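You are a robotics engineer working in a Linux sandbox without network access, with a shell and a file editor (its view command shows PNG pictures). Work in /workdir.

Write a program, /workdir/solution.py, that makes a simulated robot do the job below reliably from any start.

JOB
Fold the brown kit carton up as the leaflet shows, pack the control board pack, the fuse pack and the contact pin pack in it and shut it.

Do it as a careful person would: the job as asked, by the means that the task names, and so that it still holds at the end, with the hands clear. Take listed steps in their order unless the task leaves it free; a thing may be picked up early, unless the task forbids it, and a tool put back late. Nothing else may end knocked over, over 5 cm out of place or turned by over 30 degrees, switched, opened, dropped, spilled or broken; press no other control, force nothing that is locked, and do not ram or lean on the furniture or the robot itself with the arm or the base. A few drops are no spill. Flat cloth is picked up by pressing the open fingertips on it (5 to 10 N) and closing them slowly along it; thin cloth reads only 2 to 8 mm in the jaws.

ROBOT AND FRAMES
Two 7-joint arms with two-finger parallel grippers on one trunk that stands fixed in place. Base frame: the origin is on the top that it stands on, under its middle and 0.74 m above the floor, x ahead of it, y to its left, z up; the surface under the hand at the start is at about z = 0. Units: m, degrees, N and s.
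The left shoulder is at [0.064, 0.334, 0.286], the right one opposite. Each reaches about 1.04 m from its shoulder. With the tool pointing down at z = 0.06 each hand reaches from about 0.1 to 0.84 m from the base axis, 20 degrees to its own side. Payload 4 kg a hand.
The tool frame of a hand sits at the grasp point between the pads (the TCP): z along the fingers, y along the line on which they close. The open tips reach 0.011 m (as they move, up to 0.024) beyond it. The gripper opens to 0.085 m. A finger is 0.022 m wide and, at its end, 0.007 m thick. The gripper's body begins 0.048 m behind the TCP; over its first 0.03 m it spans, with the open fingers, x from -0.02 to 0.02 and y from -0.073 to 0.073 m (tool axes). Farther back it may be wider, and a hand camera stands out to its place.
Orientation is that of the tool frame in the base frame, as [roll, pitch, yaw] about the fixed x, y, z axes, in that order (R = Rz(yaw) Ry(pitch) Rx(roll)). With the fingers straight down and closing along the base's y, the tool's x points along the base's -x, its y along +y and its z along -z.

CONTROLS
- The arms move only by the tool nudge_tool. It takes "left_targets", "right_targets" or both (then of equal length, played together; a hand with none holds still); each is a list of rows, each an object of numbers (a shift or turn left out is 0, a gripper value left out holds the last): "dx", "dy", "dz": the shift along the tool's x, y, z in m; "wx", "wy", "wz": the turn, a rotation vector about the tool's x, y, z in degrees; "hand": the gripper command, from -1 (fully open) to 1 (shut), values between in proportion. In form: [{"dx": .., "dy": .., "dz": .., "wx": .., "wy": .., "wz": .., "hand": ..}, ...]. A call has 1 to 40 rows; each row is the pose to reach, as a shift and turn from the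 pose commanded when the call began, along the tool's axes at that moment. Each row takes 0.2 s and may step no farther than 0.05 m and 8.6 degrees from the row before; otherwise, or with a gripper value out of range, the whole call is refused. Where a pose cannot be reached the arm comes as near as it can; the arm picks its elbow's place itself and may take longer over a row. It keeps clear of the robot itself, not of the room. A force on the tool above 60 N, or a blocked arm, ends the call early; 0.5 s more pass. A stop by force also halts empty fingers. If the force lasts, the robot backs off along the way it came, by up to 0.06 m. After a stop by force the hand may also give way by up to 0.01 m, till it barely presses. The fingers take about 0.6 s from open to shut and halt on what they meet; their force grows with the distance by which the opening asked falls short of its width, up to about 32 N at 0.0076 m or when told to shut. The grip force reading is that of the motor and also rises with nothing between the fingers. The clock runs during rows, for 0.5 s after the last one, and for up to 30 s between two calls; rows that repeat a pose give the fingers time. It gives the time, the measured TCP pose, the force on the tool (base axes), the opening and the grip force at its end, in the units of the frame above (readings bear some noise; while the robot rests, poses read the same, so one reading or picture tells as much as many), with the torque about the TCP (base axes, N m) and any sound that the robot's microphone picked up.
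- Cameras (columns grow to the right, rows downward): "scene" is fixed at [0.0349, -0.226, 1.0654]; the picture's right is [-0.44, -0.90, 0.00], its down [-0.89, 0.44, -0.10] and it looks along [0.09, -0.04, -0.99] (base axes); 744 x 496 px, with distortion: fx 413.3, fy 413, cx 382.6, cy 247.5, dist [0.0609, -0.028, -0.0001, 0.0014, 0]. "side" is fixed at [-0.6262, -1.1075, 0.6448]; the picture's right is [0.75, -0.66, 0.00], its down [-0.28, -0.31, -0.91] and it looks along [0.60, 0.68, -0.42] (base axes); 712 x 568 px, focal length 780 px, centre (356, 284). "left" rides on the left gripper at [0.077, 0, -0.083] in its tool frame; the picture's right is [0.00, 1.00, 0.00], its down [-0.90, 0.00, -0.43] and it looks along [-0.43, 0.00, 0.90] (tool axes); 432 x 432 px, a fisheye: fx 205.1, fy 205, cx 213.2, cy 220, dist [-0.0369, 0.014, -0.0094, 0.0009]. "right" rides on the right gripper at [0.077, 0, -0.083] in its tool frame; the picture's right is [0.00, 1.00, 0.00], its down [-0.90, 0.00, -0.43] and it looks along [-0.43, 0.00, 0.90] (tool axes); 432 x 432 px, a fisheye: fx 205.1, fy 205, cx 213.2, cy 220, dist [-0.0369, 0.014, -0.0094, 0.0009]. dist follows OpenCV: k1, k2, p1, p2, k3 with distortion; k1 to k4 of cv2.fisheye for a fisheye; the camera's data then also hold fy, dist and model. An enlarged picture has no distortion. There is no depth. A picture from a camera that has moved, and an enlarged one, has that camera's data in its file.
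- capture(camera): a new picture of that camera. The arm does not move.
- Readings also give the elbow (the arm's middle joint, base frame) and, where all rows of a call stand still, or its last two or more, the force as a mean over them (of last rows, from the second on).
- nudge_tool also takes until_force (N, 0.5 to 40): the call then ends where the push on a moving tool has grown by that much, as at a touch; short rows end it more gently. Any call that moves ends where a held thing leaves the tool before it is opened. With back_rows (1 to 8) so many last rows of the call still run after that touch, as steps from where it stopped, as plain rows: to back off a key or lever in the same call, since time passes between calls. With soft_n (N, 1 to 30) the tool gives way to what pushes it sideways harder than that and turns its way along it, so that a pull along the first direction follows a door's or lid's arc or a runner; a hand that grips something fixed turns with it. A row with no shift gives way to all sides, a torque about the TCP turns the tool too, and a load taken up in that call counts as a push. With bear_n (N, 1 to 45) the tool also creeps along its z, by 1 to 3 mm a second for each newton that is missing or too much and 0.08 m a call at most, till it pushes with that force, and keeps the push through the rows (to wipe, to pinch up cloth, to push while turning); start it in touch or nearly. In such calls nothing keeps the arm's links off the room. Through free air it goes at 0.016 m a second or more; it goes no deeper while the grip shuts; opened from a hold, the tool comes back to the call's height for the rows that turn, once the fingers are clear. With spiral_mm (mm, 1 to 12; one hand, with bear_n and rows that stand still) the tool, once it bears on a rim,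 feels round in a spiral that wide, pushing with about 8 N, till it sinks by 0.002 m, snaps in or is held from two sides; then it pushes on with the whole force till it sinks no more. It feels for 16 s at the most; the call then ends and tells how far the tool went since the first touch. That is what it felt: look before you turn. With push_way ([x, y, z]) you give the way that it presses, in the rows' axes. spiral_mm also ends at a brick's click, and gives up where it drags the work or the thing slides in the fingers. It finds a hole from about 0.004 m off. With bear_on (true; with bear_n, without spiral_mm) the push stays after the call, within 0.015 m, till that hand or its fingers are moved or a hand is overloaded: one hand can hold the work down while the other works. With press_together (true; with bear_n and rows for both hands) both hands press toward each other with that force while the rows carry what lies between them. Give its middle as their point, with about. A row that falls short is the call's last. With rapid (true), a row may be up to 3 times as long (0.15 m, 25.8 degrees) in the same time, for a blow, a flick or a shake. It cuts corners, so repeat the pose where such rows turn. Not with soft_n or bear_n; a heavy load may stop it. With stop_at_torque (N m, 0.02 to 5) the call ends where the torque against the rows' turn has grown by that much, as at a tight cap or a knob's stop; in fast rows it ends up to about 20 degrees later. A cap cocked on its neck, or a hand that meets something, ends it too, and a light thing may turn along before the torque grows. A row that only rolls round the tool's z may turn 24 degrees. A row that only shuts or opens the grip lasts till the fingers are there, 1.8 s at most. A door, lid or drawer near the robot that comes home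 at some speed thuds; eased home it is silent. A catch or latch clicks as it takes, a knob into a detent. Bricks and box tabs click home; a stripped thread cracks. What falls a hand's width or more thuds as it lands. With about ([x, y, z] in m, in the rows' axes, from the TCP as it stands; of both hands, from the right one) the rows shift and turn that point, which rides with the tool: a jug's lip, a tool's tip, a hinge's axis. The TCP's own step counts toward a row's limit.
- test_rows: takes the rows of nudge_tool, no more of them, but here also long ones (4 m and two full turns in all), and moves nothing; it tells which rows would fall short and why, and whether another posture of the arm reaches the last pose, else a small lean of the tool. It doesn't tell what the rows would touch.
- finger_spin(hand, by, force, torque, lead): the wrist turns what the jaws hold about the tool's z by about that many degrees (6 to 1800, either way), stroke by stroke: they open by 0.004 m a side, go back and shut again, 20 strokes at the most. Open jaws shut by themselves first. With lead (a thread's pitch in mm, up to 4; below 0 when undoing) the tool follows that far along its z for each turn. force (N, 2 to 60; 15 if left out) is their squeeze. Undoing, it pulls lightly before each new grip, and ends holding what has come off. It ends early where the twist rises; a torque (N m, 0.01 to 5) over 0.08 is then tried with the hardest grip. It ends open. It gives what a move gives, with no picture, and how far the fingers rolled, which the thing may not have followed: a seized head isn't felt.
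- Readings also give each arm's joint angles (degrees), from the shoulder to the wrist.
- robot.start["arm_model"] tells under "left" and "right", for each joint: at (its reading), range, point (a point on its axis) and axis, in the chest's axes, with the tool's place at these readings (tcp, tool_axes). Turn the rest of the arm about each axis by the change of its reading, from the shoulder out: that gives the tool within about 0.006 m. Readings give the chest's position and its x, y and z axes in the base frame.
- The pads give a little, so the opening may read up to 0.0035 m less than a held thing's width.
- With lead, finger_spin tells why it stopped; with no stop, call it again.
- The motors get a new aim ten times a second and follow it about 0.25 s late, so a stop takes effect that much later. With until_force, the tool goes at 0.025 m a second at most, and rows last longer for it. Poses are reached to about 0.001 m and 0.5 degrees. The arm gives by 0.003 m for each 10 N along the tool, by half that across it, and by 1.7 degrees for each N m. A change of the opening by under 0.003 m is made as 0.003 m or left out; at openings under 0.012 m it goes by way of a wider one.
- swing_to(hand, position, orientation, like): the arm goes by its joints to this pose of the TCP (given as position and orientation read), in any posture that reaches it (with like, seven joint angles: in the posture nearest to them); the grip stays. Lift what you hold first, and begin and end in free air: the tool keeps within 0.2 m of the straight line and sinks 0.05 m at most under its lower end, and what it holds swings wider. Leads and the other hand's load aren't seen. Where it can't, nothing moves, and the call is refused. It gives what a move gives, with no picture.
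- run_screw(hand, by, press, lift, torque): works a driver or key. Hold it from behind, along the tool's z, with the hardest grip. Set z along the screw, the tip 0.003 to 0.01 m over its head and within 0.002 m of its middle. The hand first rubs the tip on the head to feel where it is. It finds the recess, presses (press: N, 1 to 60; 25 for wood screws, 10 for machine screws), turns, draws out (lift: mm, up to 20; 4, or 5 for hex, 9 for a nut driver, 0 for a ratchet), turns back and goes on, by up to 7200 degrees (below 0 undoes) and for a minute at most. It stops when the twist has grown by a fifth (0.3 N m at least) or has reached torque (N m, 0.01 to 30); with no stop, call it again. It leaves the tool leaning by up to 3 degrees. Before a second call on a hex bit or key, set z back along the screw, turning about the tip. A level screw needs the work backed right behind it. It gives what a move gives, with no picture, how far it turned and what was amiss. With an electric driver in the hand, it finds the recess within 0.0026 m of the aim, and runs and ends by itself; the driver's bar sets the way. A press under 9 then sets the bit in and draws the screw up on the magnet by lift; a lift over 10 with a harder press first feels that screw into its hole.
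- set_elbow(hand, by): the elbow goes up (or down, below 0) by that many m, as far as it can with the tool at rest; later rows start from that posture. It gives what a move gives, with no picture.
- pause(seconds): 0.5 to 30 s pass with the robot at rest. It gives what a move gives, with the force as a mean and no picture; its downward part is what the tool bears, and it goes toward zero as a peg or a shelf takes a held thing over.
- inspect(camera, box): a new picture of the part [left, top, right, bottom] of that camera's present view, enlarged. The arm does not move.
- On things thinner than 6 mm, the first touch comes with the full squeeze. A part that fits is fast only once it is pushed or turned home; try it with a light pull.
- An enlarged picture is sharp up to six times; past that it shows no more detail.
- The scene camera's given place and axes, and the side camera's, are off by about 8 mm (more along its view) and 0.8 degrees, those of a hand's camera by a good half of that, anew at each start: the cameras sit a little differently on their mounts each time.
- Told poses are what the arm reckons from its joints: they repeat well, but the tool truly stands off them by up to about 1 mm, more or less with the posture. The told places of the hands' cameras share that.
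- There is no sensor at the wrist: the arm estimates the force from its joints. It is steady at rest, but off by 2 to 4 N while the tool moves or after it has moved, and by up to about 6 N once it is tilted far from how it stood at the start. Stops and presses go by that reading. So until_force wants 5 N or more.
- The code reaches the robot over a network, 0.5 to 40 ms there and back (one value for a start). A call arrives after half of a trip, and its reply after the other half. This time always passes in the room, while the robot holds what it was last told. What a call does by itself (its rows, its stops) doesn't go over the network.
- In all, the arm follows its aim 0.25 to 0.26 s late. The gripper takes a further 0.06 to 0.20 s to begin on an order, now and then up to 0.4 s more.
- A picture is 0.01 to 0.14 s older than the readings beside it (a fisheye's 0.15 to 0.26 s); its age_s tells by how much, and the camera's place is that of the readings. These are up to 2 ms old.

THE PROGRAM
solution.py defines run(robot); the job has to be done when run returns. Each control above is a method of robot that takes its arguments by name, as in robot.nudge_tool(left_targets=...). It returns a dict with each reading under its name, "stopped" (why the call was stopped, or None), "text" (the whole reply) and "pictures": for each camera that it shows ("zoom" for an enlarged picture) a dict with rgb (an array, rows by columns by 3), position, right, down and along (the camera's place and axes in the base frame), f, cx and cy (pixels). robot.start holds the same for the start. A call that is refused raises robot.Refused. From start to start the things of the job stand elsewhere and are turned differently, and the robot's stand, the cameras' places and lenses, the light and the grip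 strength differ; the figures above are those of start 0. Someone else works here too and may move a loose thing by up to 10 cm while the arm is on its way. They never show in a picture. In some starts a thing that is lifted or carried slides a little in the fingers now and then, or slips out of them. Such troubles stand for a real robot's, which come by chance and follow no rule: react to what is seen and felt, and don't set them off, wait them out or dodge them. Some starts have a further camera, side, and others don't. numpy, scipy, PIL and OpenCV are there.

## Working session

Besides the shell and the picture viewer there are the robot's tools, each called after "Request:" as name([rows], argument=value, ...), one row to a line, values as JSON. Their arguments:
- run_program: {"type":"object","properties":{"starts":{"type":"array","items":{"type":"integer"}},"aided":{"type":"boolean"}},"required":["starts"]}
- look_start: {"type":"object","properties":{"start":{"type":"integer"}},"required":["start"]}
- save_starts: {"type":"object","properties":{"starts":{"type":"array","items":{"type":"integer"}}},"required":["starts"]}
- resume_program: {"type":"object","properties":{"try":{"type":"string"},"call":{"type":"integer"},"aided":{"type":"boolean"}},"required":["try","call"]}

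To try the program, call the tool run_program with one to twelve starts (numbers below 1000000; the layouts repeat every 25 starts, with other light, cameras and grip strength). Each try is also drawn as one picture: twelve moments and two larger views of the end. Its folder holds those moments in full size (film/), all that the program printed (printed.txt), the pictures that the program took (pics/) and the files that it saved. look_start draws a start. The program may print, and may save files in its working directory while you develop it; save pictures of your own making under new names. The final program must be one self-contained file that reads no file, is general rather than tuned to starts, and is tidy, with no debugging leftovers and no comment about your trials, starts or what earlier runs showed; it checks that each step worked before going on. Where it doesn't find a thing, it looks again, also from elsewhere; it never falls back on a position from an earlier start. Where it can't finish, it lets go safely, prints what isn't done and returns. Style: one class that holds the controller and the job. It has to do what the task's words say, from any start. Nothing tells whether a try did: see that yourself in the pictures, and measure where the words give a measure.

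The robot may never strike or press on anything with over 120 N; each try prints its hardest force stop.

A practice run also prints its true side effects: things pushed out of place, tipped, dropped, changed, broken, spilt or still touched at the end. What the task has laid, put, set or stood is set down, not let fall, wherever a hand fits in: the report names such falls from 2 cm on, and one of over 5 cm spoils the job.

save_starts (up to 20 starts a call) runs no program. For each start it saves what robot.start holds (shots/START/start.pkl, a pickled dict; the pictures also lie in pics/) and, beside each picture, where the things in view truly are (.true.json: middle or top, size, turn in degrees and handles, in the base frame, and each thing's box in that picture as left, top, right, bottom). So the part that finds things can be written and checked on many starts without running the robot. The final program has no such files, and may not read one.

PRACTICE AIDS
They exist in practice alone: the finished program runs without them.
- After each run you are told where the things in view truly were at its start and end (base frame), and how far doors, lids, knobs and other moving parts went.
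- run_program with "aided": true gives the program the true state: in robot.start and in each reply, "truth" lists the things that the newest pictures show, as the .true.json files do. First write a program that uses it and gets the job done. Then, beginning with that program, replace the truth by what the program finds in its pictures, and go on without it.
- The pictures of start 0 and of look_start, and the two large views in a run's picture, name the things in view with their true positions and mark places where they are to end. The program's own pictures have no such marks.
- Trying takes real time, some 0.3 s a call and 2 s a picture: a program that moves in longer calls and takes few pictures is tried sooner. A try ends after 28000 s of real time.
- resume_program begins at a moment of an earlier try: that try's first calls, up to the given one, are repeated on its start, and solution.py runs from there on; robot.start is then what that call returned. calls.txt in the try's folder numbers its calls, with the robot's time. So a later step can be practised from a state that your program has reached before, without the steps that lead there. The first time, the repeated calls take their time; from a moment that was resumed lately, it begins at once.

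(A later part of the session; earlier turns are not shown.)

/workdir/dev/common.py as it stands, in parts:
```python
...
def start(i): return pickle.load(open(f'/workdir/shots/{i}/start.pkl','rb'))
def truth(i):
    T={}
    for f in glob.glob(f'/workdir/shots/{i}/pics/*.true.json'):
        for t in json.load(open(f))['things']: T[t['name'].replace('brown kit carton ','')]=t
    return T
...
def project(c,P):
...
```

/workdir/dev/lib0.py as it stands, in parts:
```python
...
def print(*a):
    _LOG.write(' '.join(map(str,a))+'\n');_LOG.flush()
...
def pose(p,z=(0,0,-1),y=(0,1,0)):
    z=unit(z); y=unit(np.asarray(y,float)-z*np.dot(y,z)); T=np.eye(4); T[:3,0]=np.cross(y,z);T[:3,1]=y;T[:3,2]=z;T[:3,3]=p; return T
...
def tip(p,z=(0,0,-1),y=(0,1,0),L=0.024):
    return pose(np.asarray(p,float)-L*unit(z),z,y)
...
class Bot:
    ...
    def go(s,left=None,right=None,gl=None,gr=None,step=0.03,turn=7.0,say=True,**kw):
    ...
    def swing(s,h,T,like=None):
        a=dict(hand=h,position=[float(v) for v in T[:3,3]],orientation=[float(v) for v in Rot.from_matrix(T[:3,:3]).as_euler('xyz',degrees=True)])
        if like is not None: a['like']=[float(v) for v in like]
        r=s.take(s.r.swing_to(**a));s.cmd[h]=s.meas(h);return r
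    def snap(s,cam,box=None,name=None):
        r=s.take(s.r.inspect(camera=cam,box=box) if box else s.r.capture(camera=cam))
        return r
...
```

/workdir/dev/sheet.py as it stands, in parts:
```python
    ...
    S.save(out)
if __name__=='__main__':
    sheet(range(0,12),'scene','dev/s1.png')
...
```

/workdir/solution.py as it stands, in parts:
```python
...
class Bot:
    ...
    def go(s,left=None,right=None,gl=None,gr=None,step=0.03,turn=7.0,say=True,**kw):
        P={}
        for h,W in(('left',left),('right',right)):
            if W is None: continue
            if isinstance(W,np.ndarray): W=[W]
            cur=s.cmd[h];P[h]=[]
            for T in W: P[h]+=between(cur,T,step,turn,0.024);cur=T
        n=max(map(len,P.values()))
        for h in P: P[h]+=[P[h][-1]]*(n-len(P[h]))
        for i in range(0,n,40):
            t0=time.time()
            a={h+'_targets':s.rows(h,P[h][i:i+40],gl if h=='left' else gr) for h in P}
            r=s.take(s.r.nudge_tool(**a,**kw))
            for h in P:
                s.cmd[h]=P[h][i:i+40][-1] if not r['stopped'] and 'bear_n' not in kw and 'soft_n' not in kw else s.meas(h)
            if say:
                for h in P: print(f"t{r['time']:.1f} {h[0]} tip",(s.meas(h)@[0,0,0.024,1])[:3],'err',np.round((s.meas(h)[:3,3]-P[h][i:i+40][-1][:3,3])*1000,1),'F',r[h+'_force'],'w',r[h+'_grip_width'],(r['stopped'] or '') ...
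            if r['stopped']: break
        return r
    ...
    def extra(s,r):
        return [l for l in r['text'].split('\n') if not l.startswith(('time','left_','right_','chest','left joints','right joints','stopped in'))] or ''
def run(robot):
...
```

```bash
cd /workdir
cat > dev/kin.py <<'E'
import numpy as np
class Arm:
    def __init__(s,start,h):
        m=start['arm_model'][h]; s.q0=np.radians(m['at']); s.lo,s.hi=np.radians(m['range']).T
        o=np.array(start['chest position']); s.pt=np.array(m['point'])+o; s.ax=np.array(m['axis']); s.ax/=np.linalg.norm(s.ax,axis=1)[:,None]
        s.T0=np.eye(4); s.T0[:3,:3]=np.array(m['tool_axes']).T; s.T0[:3,3]=np.array(m['tcp'])+o
        K=np.zeros((7,3,3))
        for i,(x,y,z) in enumerate(s.ax): K[i]=[[0,-z,y],[z,0,-x],[-y,x,0]]
        s.K=K; s.K2=K@K
    def fk(s,q):
        d=np.asarray(q)-s.q0; sh=d.shape[:-1]
        E=np.eye(3)+np.sin(d)[...,None,None]*s.K+(1-np.cos(d))[...,None,None]*s.K2
        R=np.broadcast_to(np.eye(3),sh+(3,3)); t=np.zeros(sh+(3,)); P=[];A=[]
        for i in range(7):
            p=R@s.pt[i]+t; P.append(p); A.append(R@s.ax[i]); R=R@E[...,i,:,:]; t=p-R@s.pt[i]
        T=np.zeros(sh+(4,4)); T[...,:3,:3]=R@s.T0[:3,:3]; T[...,:3,3]=R@s.T0[:3,3]+t; T[...,3,3]=1
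        return T,np.stack(P,-2),np.stack(A,-2)
E
python3 - <<'E'
import sys; sys.path.insert(0,'dev')
from common import *; from kin import *
np.set_printoptions(precision=4,suppress=True,linewidth=200)
d=start(0)
for h in('left','right'):
    a=Arm(d,h); T,P,A=a.fk(np.zeros(7)); print(h,'\n',np.hstack([P,A]),'\n',T[:3])
    for i in (3,9):
        e=start(i); T,P,A=a.fk(np.radians(e[h+'_joint angles'])); print(T[:3,3]-e[h+'_position'])
def ball(im,c,p,r,col):
    uv=project(c,p); z=(np.array(p)-c['position'])@np.array(c['along'])
    if z>0.05: cv2.circle(im,tuple(int(v) for v in uv),int(c['f']*r/z),col,1)
ims=[]
for i,cam in((4,'scene'),(19,'scene'),(0,'side'),(24,'side'),(13,'side'),(17,'side')):
    e=start(i); c=e['pictures'][cam]; im=c['rgb'].copy()
    for z in np.arange(0.1,0.75,0.1): ball(im,c,(-0.005-0.2*(z-0.1),0,z),0.02,(255,0,0))
    for p,r in(((0,0,0.025),0.05),((0.045,0,0.095),0.025),((-0.07,0,0.095),0.025)): ball(im,c,p,r,(255,255,0))
    ims.append(cv2.resize(im,(620,450)))
cv2.imwrite('dev/s1.png',np.vstack([np.hstack(ims[:3]),np.hstack(ims[3:])])[:,:,::-1])
E
```

```text
left 
 [[ 0.06    0.33    0.1575  0.      0.     -1.    ]
 [ 0.0601  0.3354  0.2858  0.      1.      0.    ]
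 [ 0.06    0.3417  0.4962 -0.     -0.      1.    ]
 [ 0.06    0.3354  0.7065  0.0001  1.     -0.0001]
 [ 0.0599  0.329   0.915  -0.     -0.      1.    ]
 [ 0.0599  0.3288  1.0209 -0.      1.     -0.    ]
 [ 0.0599  0.3286  1.1884 -0.0001 -0.      1.    ]] 
 [[-1.      0.0001 -0.0001  0.0599]
 [-0.0001 -1.     -0.      0.3285]
 [-0.0001 -0.      1.      1.3304]]
[-0.0003  0.0005  0.0002]
[ 0.0001  0.     -0.0003]
right 
 [[ 0.06   -0.33    0.1575  0.      0.      1.    ]
 [ 0.06   -0.3354  0.2858 -0.0001  1.      0.    ]
 [ 0.06   -0.3418  0.4962 -0.     -0.     -1.    ]
 [ 0.0601 -0.3354  0.7066 -0.      1.     -0.    ]
 [ 0.06   -0.3291  0.915   0.      0.     -1.    ]
 [ 0.0601 -0.3288  1.0209  0.      1.      0.    ]
 [ 0.0601 -0.3287  1.1883  0.0001  0.     -1.    ]] 
 [[-1.     -0.     -0.0001  0.0602]
 [ 0.     -1.     -0.     -0.3287]
 [-0.0001 -0.      1.      1.3304]]
[0.0005 0.0004 0.0005]
[0.0001 0.     0.    ]
```

View /workdir/dev/s1.png

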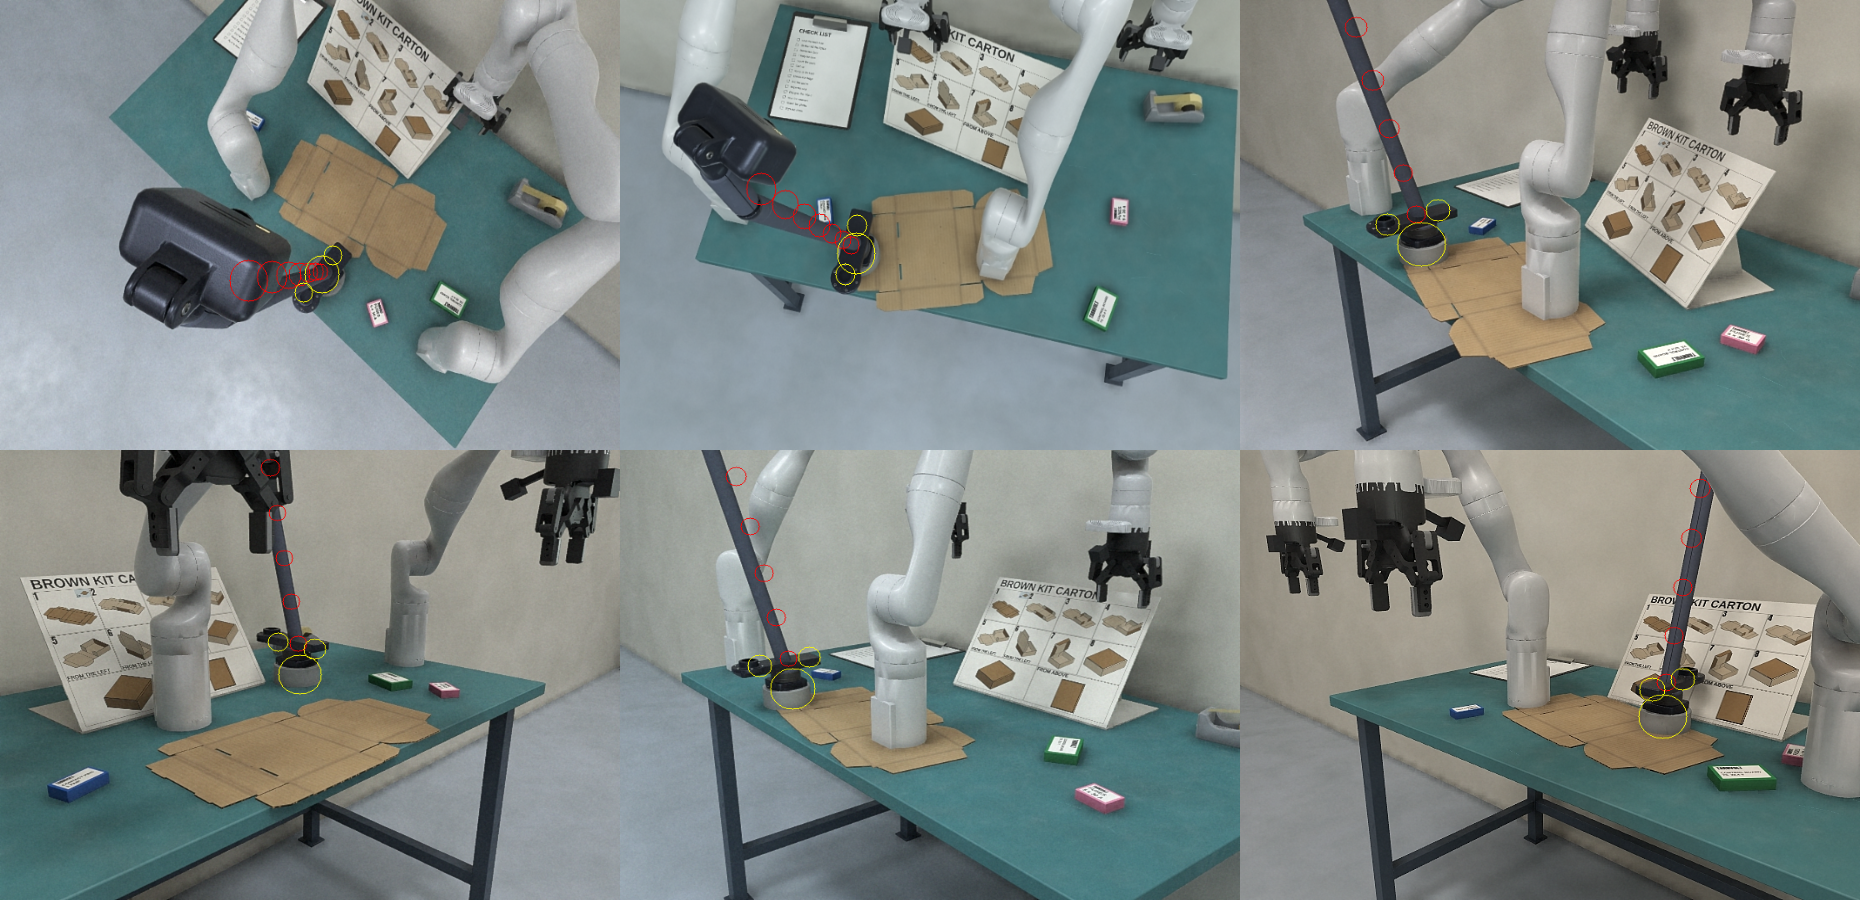

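```bash
cd /workdir
cat > dev/e1.py <<'E'
def run(robot):
    b=Bot(robot)
    Z=(-0.7,0.2,-1);Y=(0,-1,0)
    print(b.swing('right',tip((0.19,0.118,0.15),Z,Y),like=[45,45,0,90,0,70,0])['text'])
    r=b.go(right=[tip((0.19,0.118,0.03),Z,Y)],gr=1)
    r=b.go(right=tip((0.19,0.118,0.022),Z,Y),step=0.004)
    for x,y in ((0.17,0.06),(0.15,0.0),(0.13,0),(0.11,0),(0.095,0),(0.08,0)):
        r=b.go(right=tip((x,y,0.022),Z,Y),step=0.006)
        b.snap('scene');print(b.truth['control board pack'])
    b.snap('side',[250,150,500,350])
E
cat dev/lib0.py dev/e1.py > solution.py
```

```text
(no output)
```

Request:
run_program(starts=[24], aided=true)

```text
start 24: the program ran to its end; ended at 19 s after 16 calls; force stops 0; side effects: kit board is still touched; picture: runs/012_start24/film.png
truly, at the start (base frame, m): brown kit carton middle [0.267, -0.297, 0.002], turned 0.0 degrees; control board pack middle [0.16, 0.127, 0.01], turned -17.0 degrees; brown kit carton inside top [0.267, -0.295, 0.003], turned 0.0 degrees; fuse pack middle [0.277, 0.152, 0.009], turned -33.0 degrees; contact pin pack middle [0.186, -0.57, 0.009], turned 107.0 degrees; brown kit carton right lid wing middle [0.372, -0.097, 0.002], turned to 0.0 degrees (shut 90.0, open 0.0); brown kit carton right front ear middle [0.383, -0.399, 0.002], turned to -0.0 degrees (shut 90.0, open 0.0); brown kit carton right back ear middle [0.382, -0.196, 0.002], turned to 0.0 degrees (shut 90.0, open 0.0); brown kit carton inner wall middle [0.268, -0.452, 0.002], turned to 0.0 degrees (shut 90.0, open 0.0); brown kit carton wall top middle [0.268, -0.425, 0.002], turned to -0.0 degrees (shut 90.0, open 0.0); brown kit carton front wall middle [0.268, -0.398, 0.002], turned to -0.0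 degrees (shut 90.0, open 0.0); brown kit carton lid flap middle [0.266, -0.01, 0.002], turned to 0.0 degrees (shut 90.0, open 0.0); brown kit carton lid middle [0.266, -0.101, 0.002], turned to 0.0 degrees (shut 90.0, open 0.0); brown kit carton right side middle [0.383, -0.296, 0.002], turned to 0.0 degrees (shut 90.0, open 0.0)
truly, at the end (base frame, m): brown kit carton middle [0.267, -0.297, 0.002], turned 0.0 degrees; control board pack middle [0.052, 0.007, 0.01], turned -15.0 degrees; brown kit carton inside top [0.267, -0.295, 0.003], turned 0.0 degrees; fuse pack middle [0.277, 0.152, 0.009], turned -33.0 degrees; contact pin pack middle [0.186, -0.57, 0.009], turned 107.0 degrees; brown kit carton left lid wing middle [0.161, -0.098, 0.002], turned to 0.0 degrees (shut 90.0, open 0.0); brown kit carton lid flap middle [0.266, -0.01, 0.002], turned to 0.0 degrees (shut 90.0, open 0.0); brown kit carton lid middle [0.266, -0.101, 0.002], turned to 0.0 degrees (shut 90.0, open 0.0); brown kit carton left back ear middle [0.151, -0.197, 0.002], turned to 0.0 degrees (shut 90.0, open 0.0); brown kit carton back wall middle [0.267, -0.196, 0.002], turned to -0.0 degrees (shut 90.0, open 0.0); brown kit carton right lid wing middle [0.372, -0.097, 0.002], turned to 0.0 degrees (shut 90.0, open 0.0); brown kit carton left side middle [0.152, -0.298, 0.002], turned to 0.0 degrees (shut 90.0, open 0.0); leaflet middle [-0.114, -0.278, 0.133], turned 94.0 degrees; brown kit carton right back ear middle [0.382, -0.196, 0.002], turned to 0.0 degrees (shut 90.0, open 0.0); tape dispenser middle [-0.23, 0.23, 0.036], turned 100.0 degrees; brown kit carton left front ear middle [0.152, -0.4, 0.002], turned to -0.0 degrees (shut 90.0, open 0.0)
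truly, parts that move: brown kit carton right lid wing turns from 90 (shut) to 0 (open) degrees: 0 at the start, 0 to 0 on the way, 0 at the end; brown kit carton right front ear turns from 90 (shut) to 0 (open) degrees: -0 at the start, -0 to -0 on the way, -0 at the end; brown kit carton right back ear turns from 90 (shut) to 0 (open) degrees: 0 at the start, 0 to 0 on the way, 0 at the end; brown kit carton inner wall turns from 90 (shut) to 0 (open) degrees: 0 at the start, 0 to 0 on the way, 0 at the end; brown kit carton wall top turns from 90 (shut) to 0 (open) degrees: -0 at the start, -0 to -0 on the way, -0 at the end; brown kit carton front wall turns from 90 (shut) to 0 (open) degrees: -0 at the start, -0 to -0 on the way, -0 at the end; brown kit carton lid flap turns from 90 (shut) to 0 (open) degrees: 0 at the start, 0 to 0 on the way, 0 at the end; brown kit carton lid turns from 90 (shut) to 0 (open) degrees: 0 at the start, 0 to 0 on the way, 0 at the end
```

```bash
cd /workdir; cat $(ls -d runs/* | tail -1)/log.txt | grep -v '^left\|^chest'; cp $(ls $(ls -d runs/* | tail -1)/pics/*zoom.png | tail -1) dev/s1.png
```

```text
time: 6.0
right_position: [0.2034, 0.1141, 0.169]
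right_orientation: [-171.0, 35.0, -0.2]
right_force: [2.6, -1.3, -1.7]
right_moment: [0.32, 0.37, -0.04]
right_grip_width: 0.0851
right_grasp_force: 0.0
right_joint angles: [51.5, 38.4, 0.9, 90.2, -35.2, 71.4, -36.3]
right_elbow: [0.227, -0.1289, 0.6151]
t7.3 r tip [0.1901 0.1188 0.0297] err [ 0.1  0.8 -0.3] F [1.5, -0.8, -0.8] w 0.0  
t8.3 r tip [0.1901 0.1182 0.0263] err [0.1 0.2 4.3] F [1.7, -2.8, 7.4] w 0.0  
t11.0 r tip [0.1704 0.0626 0.0265] err [0.4 2.5 4.5] F [1.0, 2.6, 6.6] w 0.0  
{'name': 'control board pack', 'centre': [0.14, 0.071, 0.01], 'size': [0.085, 0.056, 0.02], 'yaw': -17.0, 'tilt': 0, 'foot_top_z': [0.0, 0.02]}
t13.8 r tip [0.1502 0.0026 0.0264] err [0.2 2.5 4.4] F [1.1, 3.3, 10.7] w 0.0  
{'name': 'control board pack', 'centre': [0.12, 0.011, 0.01], 'size': [0.085, 0.056, 0.02], 'yaw': -17.0, 'tilt': 0, 'foot_top_z': [0.0, 0.02]}
t15.2 r tip [0.1304 0.0013 0.0263] err [0.4 1.3 4.3] F [2.6, -0.7, 8.3] w 0.0  
{'name': 'control board pack', 'centre': [0.1, 0.009, 0.01], 'size': [0.085, 0.056, 0.02], 'yaw': -16.0, 'tilt': 0, 'foot_top_z': [0.0, 0.02]}
t16.6 r tip [0.1099 0.0007 0.0265] err [-0.1  0.7  4.5] F [2.1, -2.6, 8.9] w 0.0  
{'name': 'control board pack', 'centre': [0.079, 0.008, 0.01], 'size': [0.085, 0.056, 0.02], 'yaw': -16.0, 'tilt': 0, 'foot_top_z': [0.0, 0.02]}
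t17.7 r tip [0.0965 0.0002 0.0265] err [1.5 0.2 4.5] F [3.9, -4.4, 8.9] w 0.0  
{'name': 'control board pack', 'centre': [0.066, 0.007, 0.01], 'size': [0.085, 0.056, 0.02], 'yaw': -15.0, 'tilt': 0, 'foot_top_z': [0.0, 0.02]}
t18.9 r tip [0.0822 0.0006 0.0265] err [2.1 0.6 4.5] F [5.9, -1.5, 11.8] w 0.0  
{'name': 'control board pack', 'centre': [0.052, 0.007, 0.01], 'size': [0.085, 0.056, 0.02], 'yaw': -15.0, 'tilt': 0, 'foot_top_z': [0.0, 0.02]}
```

View /workdir/dev/s1.png

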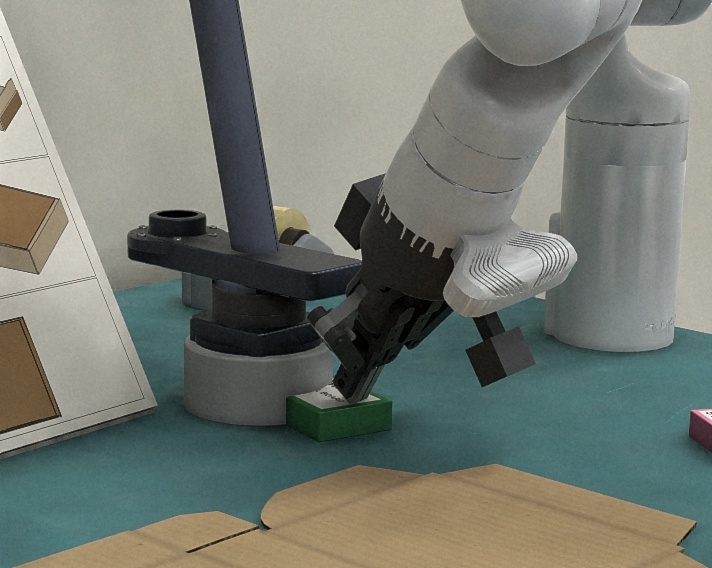

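```bash
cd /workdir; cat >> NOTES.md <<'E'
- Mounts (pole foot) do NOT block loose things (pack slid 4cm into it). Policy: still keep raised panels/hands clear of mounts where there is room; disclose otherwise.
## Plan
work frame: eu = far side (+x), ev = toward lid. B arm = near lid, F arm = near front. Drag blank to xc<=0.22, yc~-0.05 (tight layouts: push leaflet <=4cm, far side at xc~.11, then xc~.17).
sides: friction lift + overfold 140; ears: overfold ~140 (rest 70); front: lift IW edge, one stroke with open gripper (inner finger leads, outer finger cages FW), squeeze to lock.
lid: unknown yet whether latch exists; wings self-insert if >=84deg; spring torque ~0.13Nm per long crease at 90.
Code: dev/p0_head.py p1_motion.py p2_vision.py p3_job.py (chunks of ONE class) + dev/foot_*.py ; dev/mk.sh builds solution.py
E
cat > dev/p0_head.py <<'E'
"""Folds the kit carton up as its leaflet shows, packs the three packs in it and shuts it."""
from collections import namedtuple
from itertools import product

import cv2
import numpy as np
from scipy.optimize import least_squares
from scipy.spatial import cKDTree
from scipy.spatial.transform import Rotation

HANDS = ("left", "right")
OTHER = {"left": "right", "right": "left"}
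UP = np.array([0.0, 0.0, 1.0])
WIDE = 0.085                                    # full opening of a gripper
FINGER_WIDTH, FINGER_THICK = 0.022, 0.007
CARD = 0.003                                    # thickness of the card


def _both_halves(half):
    return half + [(-u, v) for u, v in reversed(half)]


def _blank():
    """The flat blank in mm; u runs across it, v from the front wall to the lid.

    For each panel: its parent, a point of its crease, the way from the crease outward, its outline.
    """
    def strip(parent, way, half):
        return parent, (0, half[0][1]), (0, way), _both_halves(half)

    panels = {
        "floor": (None, (0, 0), (0, 1), _both_halves([(91.5, -76.7), (91.5, 76.7)])),
        "front": strip("floor", -1, [(93, -76.7), (93, -124.7)]),
        "rim": strip("front", -1, [(88.7, -124.7), (88.7, -131.2)]),
        "inner": strip("rim", -1, [(88.5, -131.2), (85.7, -176.2), (68, -176.2), (66, -179.5),
                                   (35, -179.5), (33, -176.2)]),
        "back": strip("floor", 1, [(91.5, 76.7), (91.5, 124.5)]),
        "lid": strip("back", 1, [(87.3, 124.5), (87.3, 267.6)]),
        "flap": strip("lid", 1, [(82, 267.6), (70.7, 307)]),
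    }
    for sign, end in ((1, "far"), (-1, "near")):
        for name, parent, crease, way, outline in (
            ("side", "floor", (91.5, 0), (1, 0), [(91.5, -73.5), (139.5, -73.5), (139.5, 73.5), (91.5, 73.5)]),
            ("front ear", end + " side", (116, -73.3), (0, -1),
             [(94.6, -73.3), (137.5, -73.3), (137.5, -111.5), (127.5, -131.7), (94.6, -131.7)]),
            ("back ear", end + " side", (116, 73.3), (0, 1),
             [(94.6, 73.3), (137.5, 73.3), (137.5, 107.5), (127.5, 127.5), (94.6, 127.5)]),
            ("wing", "lid", (87, 210), (1, 0),
             [(87, 131), (95, 132.5), (103, 138), (112, 148), (120, 160), (127, 175), (127, 245.5), (87, 260)]),
        ):
            panels[f"{end} {name}"] = (parent, (sign * crease[0], crease[1]), (sign * way[0], way[1]),
                                       [(sign * u, v) for u, v in outline])
    return panels


Panel = namedtuple("Panel", "parent crease way outline")
PANELS = {name: Panel(parent, np.array([*crease, 0.0]) / 1000, np.array([*way, 0.0]),
                      np.array([(u, v, 0.0) for u, v in outline]) / 1000)
          for name, (parent, crease, way, outline) in _blank().items()}

# Balls round a hand, in its tool frame: x, y, z, radius, and the share of the opening that adds to y.
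HAND_BALLS = np.array(
    [(0, s * y, z, r, s * k) for s in (1, -1) for y, z, r, k in
     ((0.004, 0.010, 0.012, 0.5), (0.008, -0.012, 0.014, 0.5), (0.020, -0.036, 0.020, 0.4), (0.040, -0.062, 0.022, 0.15))]
    + [(0, 0, -0.075, 0.038, 0), (0, 0, -0.12, 0.042, 0), (0, 0, -0.17, 0.044, 0), (0, 0, -0.215, 0.044, 0),
       (0, 0, -0.26, 0.046, 0), (0.082, 0, -0.092, 0.022, 0), (-0.05, 0, -0.066, 0.02, 0), (-0.05, 0, -0.095, 0.02, 0),
       (0.055, 0.025, -0.16, 0.026, 0), (0.055, -0.025, -0.16, 0.026, 0)])
FINGER_BALLS = [0, 1, 4, 5]
ARM_BALLS = [(1, 3, k) for k in (0.3, 0.48, 0.66, 0.84, 1.0)] + [(3, 5, k) for k in (0.2, 0.4, 0.6, 0.8, 1.0)]
RADII = np.r_[HAND_BALLS[:, 3], [0.05] * len(ARM_BALLS)]

Step = namedtuple("Step", "pose width")                  # a tool pose and the opening that goes with it
Move = namedtuple("Move", "hand steps cost tag")         # one way to do a stroke
Plan = namedtuple("Plan", "move joints balls cost")      # that way, with the arm's postures along it


class Stuck(Exception):
    """A step of the job cannot be done."""


def unit(v):
    v = np.asarray(v, float)
    return v / np.linalg.norm(v, axis=-1, keepdims=True)


def turn(axis, degrees):
    return Rotation.from_rotvec(unit(axis) * np.radians(degrees)).as_matrix()


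def frame(axes, origin):
    pose = np.eye(4)
    pose[:3, :3], pose[:3, 3] = axes, origin
    return pose


def apply(pose, points):
    return np.asarray(points, float) @ pose[:3, :3].T + pose[:3, 3]


def moved(step, shift):
    return Step(frame(step.pose[:3, :3], step.pose[:3, 3] + shift), step.width)


def tool_axes(closing, lean=(0, 0, 0)):
    """Fingers down and closing along `closing`; then the wrist leans along `lean`, by its length in degrees."""
    y = unit(closing)
    axes = np.column_stack([np.cross(y, -UP), y, -UP])
    size = np.linalg.norm(lean)
    return turn(np.cross(UP, lean), size) @ axes if size > 1e-9 else axes


def tip_length(width):
    """How far the fingertips reach beyond the TCP at this opening."""
    return 0.024 - 0.057 * (1 - np.sqrt(1 - (width / 0.114 - 0.087) ** 2))


def tip_at(point, axes, width=0.0):
    return Step(frame(axes, np.asarray(point) - tip_length(width) * axes[:, 2]), width)


def tip_of(step):
    return apply(step.pose, (0, 0, tip_length(step.width)))


def tip_corner(axes, toward):
    """From the middle of the shut fingertips to their edge or corner that reaches farthest that way."""
    share = np.clip(unit(toward) @ axes[:, :2] / 0.05, -1, 1)
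    return axes[:, :2] @ (share * (FINGER_WIDTH / 2, FINGER_THICK))


def steps_between(a, b, length, degrees=7.0):
    """Even steps from a to b (without a), with the fingertips on a straight line."""
    spin = Rotation.from_matrix(a.pose[:3, :3].T @ b.pose[:3, :3]).as_rotvec()
    start, end = tip_of(a), tip_of(b)
    count = int(max(np.linalg.norm(end - start) / length, np.degrees(np.linalg.norm(spin)) / degrees) - 1e-6) + 1
    return [tip_at(start + k * (end - start), a.pose[:3, :3] @ Rotation.from_rotvec(k * spin).as_matrix(),
                   a.width + k * (b.width - a.width)) for k in np.arange(1, count + 1) / count]


def panel_pose(name, angles):
    """Takes a panel's points in the flat blank to where they are with the creases at these angles."""
    panel = PANELS[name]
    if panel.parent is None:
        return np.eye(4)
    fold = turn(np.cross(panel.way, UP), angles.get(name, 0.0))
    return panel_pose(panel.parent, angles) @ frame(fold, panel.crease - fold @ panel.crease)


def fill(outline, pitch):
    """Points about `pitch` apart over a flat convex outline."""
    middle = np.mean(outline, axis=0)
    points = [middle[None]]
    rings = int(np.linalg.norm(outline - middle, axis=1).max() / pitch) + 1
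    for k in np.arange(1, rings + 1) / rings:
        ring = middle + k * (outline - middle)
        for a, b in zip(ring, np.roll(ring, 1, axis=0)):
            points.append(np.linspace(a, b, int(np.linalg.norm(b - a) / pitch) + 1, endpoint=False))
    return np.concatenate(points)


def settled(angle):
    """Where a crease comes to rest after it was folded this far."""
    return max(0.0, 0.55 * angle - 5)


E
cat > dev/p1_motion.py <<'E'
class CartonPacker:
    def __init__(self, robot):
        self.robot = robot
        self.state = robot.start
        self.sounds = []
        self.aim = {hand: self.measured(hand) for hand in HANDS}
        self.arms = {hand: self.read_arm(hand) for hand in HANDS}
        self.mounts = self.mount_balls()
        self.random = np.random.default_rng(0)
        self.pinning = None          # (hand, spot on the blank) while a hand pins the carton down
        self.carton = np.eye(4)      # from the blank's (u, v, up) to the base frame
        self.angles = {}             # crease angles in degrees; 0 where left out
        self.room = []               # points on the things that stand around
        self.packs = {}
        self.update_obstacles()

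    # ------------------------------------------------------------------ readings and plain moves

    def note(self, reply):
        self.state = reply
        self.sounds += [line for line in reply["text"].splitlines() if "click" in line]
        return reply

    def measured(self, hand):
        axes = Rotation.from_euler("xyz", self.state[hand + "_orientation"], degrees=True).as_matrix()
        return Step(frame(axes, self.state[hand + "_position"]), min(WIDE, self.state[hand + "_grip_width"]))

    def joints(self, hand):
        return np.radians(self.state[hand + "_joint angles"])

    def lag(self, hand):
        """How far the tool stands off its aim, which tells what pushes on it."""
        return self.measured(hand).pose[:3, 3] - self.aim[hand].pose[:3, 3]

    def play(self, paths, pace=0.02, **options):
        """Moves the hands through their steps, `pace` m a row at most. Tells whether all were reached."""
        rows = {}
        for hand, steps in paths.items():
            rows[hand] = [row for a, b in zip([self.aim[hand], *steps], steps) for row in steps_between(a, b, pace)]
        count = max(map(len, rows.values()))
        for first in range(0, count, 40):
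            batch = {hand: [steps[min(k, len(steps) - 1)] for k in range(first, min(count, first + 40))]
                     for hand, steps in rows.items()}
            targets = {hand + "_targets": [self.row(hand, step) for step in steps] for hand, steps in batch.items()}
            reply = self.note(self.robot.nudge_tool(**targets, **options))
            short = bool(reply["stopped"]) or "out of reach" in reply["text"]
            for hand, steps in batch.items():
                self.aim[hand] = Step(self.measured(hand).pose, steps[-1].width) if short else steps[-1]
            if short:
                return False
        return True

    def row(self, hand, step):
        change = np.linalg.inv(self.aim[hand].pose) @ step.pose
        spin = Rotation.from_matrix(change[:3, :3]).as_rotvec(degrees=True)
        values = (*change[:3, 3], *spin, np.clip(1 - 2 * step.width / WIDE, -1, 1))
        return dict(zip(("dx", "dy", "dz", "wx", "wy", "wz", "hand"), map(float, values)))

    def grip(self, hand, width):
        step = Step(self.aim[hand].pose, width)
        self.note(self.robot.nudge_tool(**{hand + "_targets": [self.row(hand, step)]}))
        self.aim[hand] = step

    def swing(self, hand, joints):
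        pose = self.forward(hand, joints)[0]
        try:
            reply = self.note(self.robot.swing_to(
                hand=hand, position=pose[:3, 3].tolist(), like=np.degrees(joints).tolist(),
                orientation=Rotation.from_matrix(pose[:3, :3]).as_euler("xyz", degrees=True).tolist()))
        except self.robot.Refused:
            return False
        self.aim[hand] = Step(self.measured(hand).pose if reply["stopped"] else pose, self.aim[hand].width)
        return not reply["stopped"]

    # ------------------------------------------------------------------ kinematics

    def read_arm(self, hand):
        model, chest = self.robot.start["arm_model"][hand], np.array(self.robot.start["chest position"])
        axes = unit(model["axis"])
        cross = np.array([np.cross(axis, -np.eye(3)) for axis in axes])
        low, high = np.radians(model["range"]).T
        return dict(at=np.radians(model["at"]), low=low, high=high, axes=axes, cross=cross, cross2=cross @ cross,
                    points=np.array(model["point"]) + chest,
                    tool=frame(np.array(model["tool_axes"]).T, np.array(model["tcp"]) + chest))

    def forward(self, hand, joints):
        """The tool's pose, and a point and the axis of each joint, for any array of postures."""
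        arm = self.arms[hand]
        change = (joints - arm["at"])[..., None, None]
        turns = np.eye(3) + np.sin(change) * arm["cross"] + (1 - np.cos(change)) * arm["cross2"]
        shape = joints.shape[:-1]
        axes, shift = np.broadcast_to(np.eye(3), shape + (3, 3)), np.zeros(shape + (3,))
        points, ways = [], []
        for k in range(7):
            points.append(axes @ arm["points"][k] + shift)
            ways.append(axes @ arm["axes"][k])
            axes = axes @ turns[..., k, :, :]
            shift = points[-1] - axes @ arm["points"][k]
        pose = np.zeros(shape + (4, 4))
        pose[..., :3, :] = axes @ arm["tool"][:3]
        pose[..., :3, 3] += shift
        pose[..., 3, 3] = 1
        return pose, np.stack(points, -2), np.stack(ways, -2)

    def inverse(self, hand, joints, goals, rounds):
        """Damped least squares from these postures to these poses: the postures, and what each still misses."""
        arm = self.arms[hand]
        for k in range(rounds + 1):
            pose, points, ways = self.forward(hand, joints)
            spin = Rotation.from_matrix(goals[:, :3, :3] @ pose[:, :3, :3].transpose(0, 2, 1)).as_rotvec()
            miss = np.concatenate([goals[:, :3, 3] - pose[:, :3, 3], 0.3 * spin], axis=1)
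            if k == rounds:
                return joints, np.linalg.norm(miss, axis=1)
            effect = np.concatenate([np.cross(ways, pose[:, None, :3, 3] - points), 0.3 * ways], axis=2)
            change = (effect @ np.linalg.solve(effect.transpose(0, 2, 1) @ effect + 1e-4 * np.eye(6), miss[..., None]))[..., 0]
            change *= np.minimum(1, 0.5 / (np.abs(change).max(axis=1, keepdims=True) + 1e-9))
            joints = np.clip(joints + change, arm["low"], arm["high"])

    def first_guesses(self, hand, poses):
        """For each pose a few elbow-up postures to start the search from."""
        arm = self.arms[hand]
        wrist = poses[:, :3, 3] - 0.31 * poses[:, :3, 2] - arm["points"][0]
        bearing = np.arctan2(wrist[:, 1], wrist[:, 0]) * arm["axes"][0, 2]
        guesses = np.radians([(swivel, 30, swivel, 110, 0, 40, roll) for swivel in (-45, -20, 0, 20, 45) for roll in (-90, 90)])
        guesses = np.repeat(guesses[None], len(poses), axis=0)
        guesses[..., 0] += bearing[:, None]
        return np.clip(guesses, arm["low"], arm["high"])

    # ------------------------------------------------------------------ clearance

    def mount_balls(self):
        """The robot's fixed parts as balls (x, y, z, radius): the camera mast and the feet of the arms."""
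        mast = [(0, 0, 0.02, 0.05), (0, 0, 0.045, 0.048), (-0.17, 0, 0.8, 0.11)]
        mast += [(x, 0, 0.095, 0.027) for x in (-0.07, -0.04, 0, 0.025, 0.047)]
        mast += [(-0.26 * (z - 0.1), 0, z, 0.024) for z in np.arange(0.12, 0.75, 0.035)]
        feet = [(*self.arms[hand]["points"][0, :2], z, 0.052) for hand in HANDS for z in np.arange(0.02, 0.31, 0.04)]
        return np.array(mast + feet)

    def carton_points(self, angles=None, pose=None):
        angles, pose = self.angles if angles is None else angles, self.carton if pose is None else pose
        return np.concatenate([apply(pose @ panel_pose(name, angles), fill(panel.outline, 0.014))
                               for name, panel in PANELS.items()])

    def update_obstacles(self):
        far_away = np.array([[9.0, 9.0, 9.0]])
        self.fixed = cKDTree(np.concatenate([far_away, *self.room, *(self.pack_points(name) for name in self.packs)]))
        self.card = cKDTree(self.carton_points())

    def balls(self, hand, joints, width):
        """Middles of the balls that enclose the arm, for any array of postures."""
        pose, points, _ = self.forward(hand, joints)
        width = np.broadcast_to(width, joints.shape[:-1])[..., None]
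        local = np.broadcast_to(HAND_BALLS[:, :3], joints.shape[:-1] + (len(HAND_BALLS), 3)).copy()
        local[..., 1] += width * HAND_BALLS[:, 4]
        local[..., FINGER_BALLS, 2] += tip_length(width) - 0.024
        on_hand = local @ np.swapaxes(pose[..., :3, :3], -1, -2) + pose[..., None, :3, 3]
        on_arm = np.stack([(1 - k) * points[..., a, :] + k * points[..., b, :] for a, b, k in ARM_BALLS], -2)
        return np.concatenate([on_hand, on_arm], -2)

    def balls_now(self, hand):
        return self.balls(hand, self.joints(hand), self.aim[hand].width)

    def clearance(self, balls, working):
        """Least gap to the room and the robot's fixed parts. Working fingers may touch card and table."""
        flat = balls.reshape(-1, 3)
        shape = balls.shape[:-1]
        card = np.minimum(self.card.query(flat, distance_upper_bound=0.12)[0].reshape(shape), balls[..., 2]) - RADII
        if working:
            card += 0.012
            card[..., FINGER_BALLS] = 1
        fixed = self.fixed.query(flat, distance_upper_bound=0.12)[0].reshape(shape) - RADII
        square = (flat ** 2).sum(1)[:, None] + (self.mounts[:, :3] ** 2).sum(1) - 2 * flat @ self.mounts[:, :3].T
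        mounts = (np.sqrt(np.abs(square)) - self.mounts[:, 3]).min(1).reshape(shape) - RADII
        mounts[..., len(HAND_BALLS)] = 1
        return np.minimum(np.minimum(card, fixed), mounts).min(-1)

    @staticmethod
    def gap(balls, others):
        """Least gap between arms; `others` is one posture's balls."""
        square = (balls ** 2).sum(-1)[..., None] + (others ** 2).sum(-1) - 2 * balls @ others.T
        return (np.sqrt(np.abs(square)) - RADII[:, None] - RADII).min((-1, -2))

    # ------------------------------------------------------------------ planning

    def plans(self, moves, working=True, samples=12):
        """Those of the moves that an arm can follow, with a posture for each, the best first."""
        found = []
        for hand in HANDS:
            own = [move for move in moves if move.hand == hand]
            if not own:
                continue
            arm, count = self.arms[hand], min(samples, max(len(move.steps) for move in own))
            picks = [[move.steps[int(round(k))] for k in np.linspace(0, len(move.steps) - 1, count)] for move in own]
            poses = np.array([[step.pose for step in steps] for steps in picks])
            widths = np.array([[step.width for step in steps] for steps in picks])
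            guesses = self.first_guesses(hand, poses[:, 0])
            which = np.repeat(np.arange(len(own)), guesses.shape[1])
            track = guesses.reshape(-1, 1, 7)
            for k in range(count):
                joints, miss = self.inverse(hand, track[:, -1], poses[which, k], 5 if k else 18)
                room = np.minimum(joints - arm["low"], arm["high"] - joints).min(1)
                good = (miss < 0.002) & (room > np.radians(3))
                track, which = np.concatenate([track, joints[:, None]], axis=1)[good], which[good]
                if not len(which):
                    break
            if not len(which):
                continue
            track = track[:, 1:]
            balls = self.balls(hand, track, widths[which])
            free = self.clearance(balls, working).min(1)
            room = np.degrees(np.minimum(track - arm["low"], arm["high"] - track).min((1, 2)))
            cost = (np.array([own[k].cost for k in which]) + 2 * np.clip(1 - room / 15, 0, 1) ** 2
                    + 3 * np.clip(1 - free / 0.03, 0, 1) ** 2 + 0.15 * np.abs(np.diff(track, axis=1)).max(2).sum(1)
                    + 0.1 * np.abs(track[:, 0] - self.joints(hand)).max(1)
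                    + 0.3 * np.abs(track[:, :, 2]).max(1) ** 2 + 0.2 * np.abs(track[:, :, 4]).max(1) ** 2)
            found += [Plan(own[which[k]], track[k], balls[k], cost[k]) for k in np.flatnonzero(free > 0.003)]
        return sorted(found, key=lambda plan: plan.cost)

    def crowding(self, plans, others):
        """For each plan what it costs to pass that close to the other arm's balls; infinite if too close."""
        balls = np.array([plan.balls for plan in plans])
        gap = np.min([self.gap(balls, one).min(1) for one in others], axis=0)
        return np.where(gap > 0.012, 3 * np.clip(1 - gap / 0.05, 0, 1) ** 2, np.inf)

    def best_beside(self, plans, hand, others):
        """The best of this hand's plans while the other arm takes these postures: (cost, plan)."""
        plans = [plan for plan in plans if plan.move.hand == hand][:400]
        if not plans:
            return np.inf, None
        costs = self.crowding(plans, others) + [plan.cost for plan in plans]
        return costs.min(), plans[int(costs.argmin())]

    def best_pair(self, firsts, seconds):
        """The best two plans that the two arms can carry out side by side: (cost, first, second)."""
        best = (np.inf, None, None)
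        for hand in HANDS:
            seen = {}
            for first in (plan for plan in firsts if plan.move.hand == hand):
                seen[id(first.move)] = seen.get(id(first.move), 0) + 1
                if seen[id(first.move)] > 2:
                    continue
                if not seconds or first.cost + seconds[0].cost >= best[0] or len(seen) > 40:
                    break
                cost, second = self.best_beside(seconds, OTHER[hand], first.balls[[0, -1]])
                if cost + first.cost < best[0]:
                    best = (cost + first.cost, first, second)
        return best

    def route(self, hand, goal, width):
        """Postures to swing through to the goal, clear of everything; None if there are none."""
        arm, start, others = self.arms[hand], self.joints(hand), self.balls_now(OTHER[hand])

        def free(joints):
            balls = self.balls(hand, joints, width)
            return np.minimum(self.clearance(balls, False), self.gap(balls, others) - 0.01)

        along = np.linspace(0, 1, 17)[:, None]
        at_start, at_goal = free(np.array([start, goal])) - 0.004

        def clear(a, b):
            joints = a[..., None, :] + along * (b - a)[..., None, :]
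            need = np.minimum(0.025, np.minimum(at_start + 0.04 * np.abs(joints - start).max(-1),
                                                at_goal + 0.04 * np.abs(joints - goal).max(-1)))
            return (free(joints) > need).all(-1)

        if clear(start, goal):
            return [goal]
        for spread in (0.15, 0.3, 0.5, 0.7):
            share = self.random.uniform(0, 1, (150, 1))
            vias = start + share * (goal - start) + spread * (self.random.normal(size=(150, 7)) - (0, 0.8, 0, 0.3, 0, 0, 0))
            vias = np.clip(vias, arm["low"] + 0.1, arm["high"] - 0.1)
            vias = vias[free(vias) > 0.03]
            if not len(vias):
                continue
            early, late = vias[clear(start, vias)], vias[clear(vias, goal)]
            pairs = sorted(product(early, late), key=lambda pair: np.linalg.norm(
                np.diff([start, *pair, goal], axis=0), axis=1).sum() + 0.3 * (pair[0] != pair[1]).any())
            for a, b in pairs[:40]:
                if (a == b).all():
                    return [a, goal]
                if clear(a, b):
                    return [a, b, goal]
        return None

    def travel(self, hand, goal, width=None):
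        """Brings the arm to a posture through free air. Tells whether it got there."""
        width = self.aim[hand].width if width is None else width
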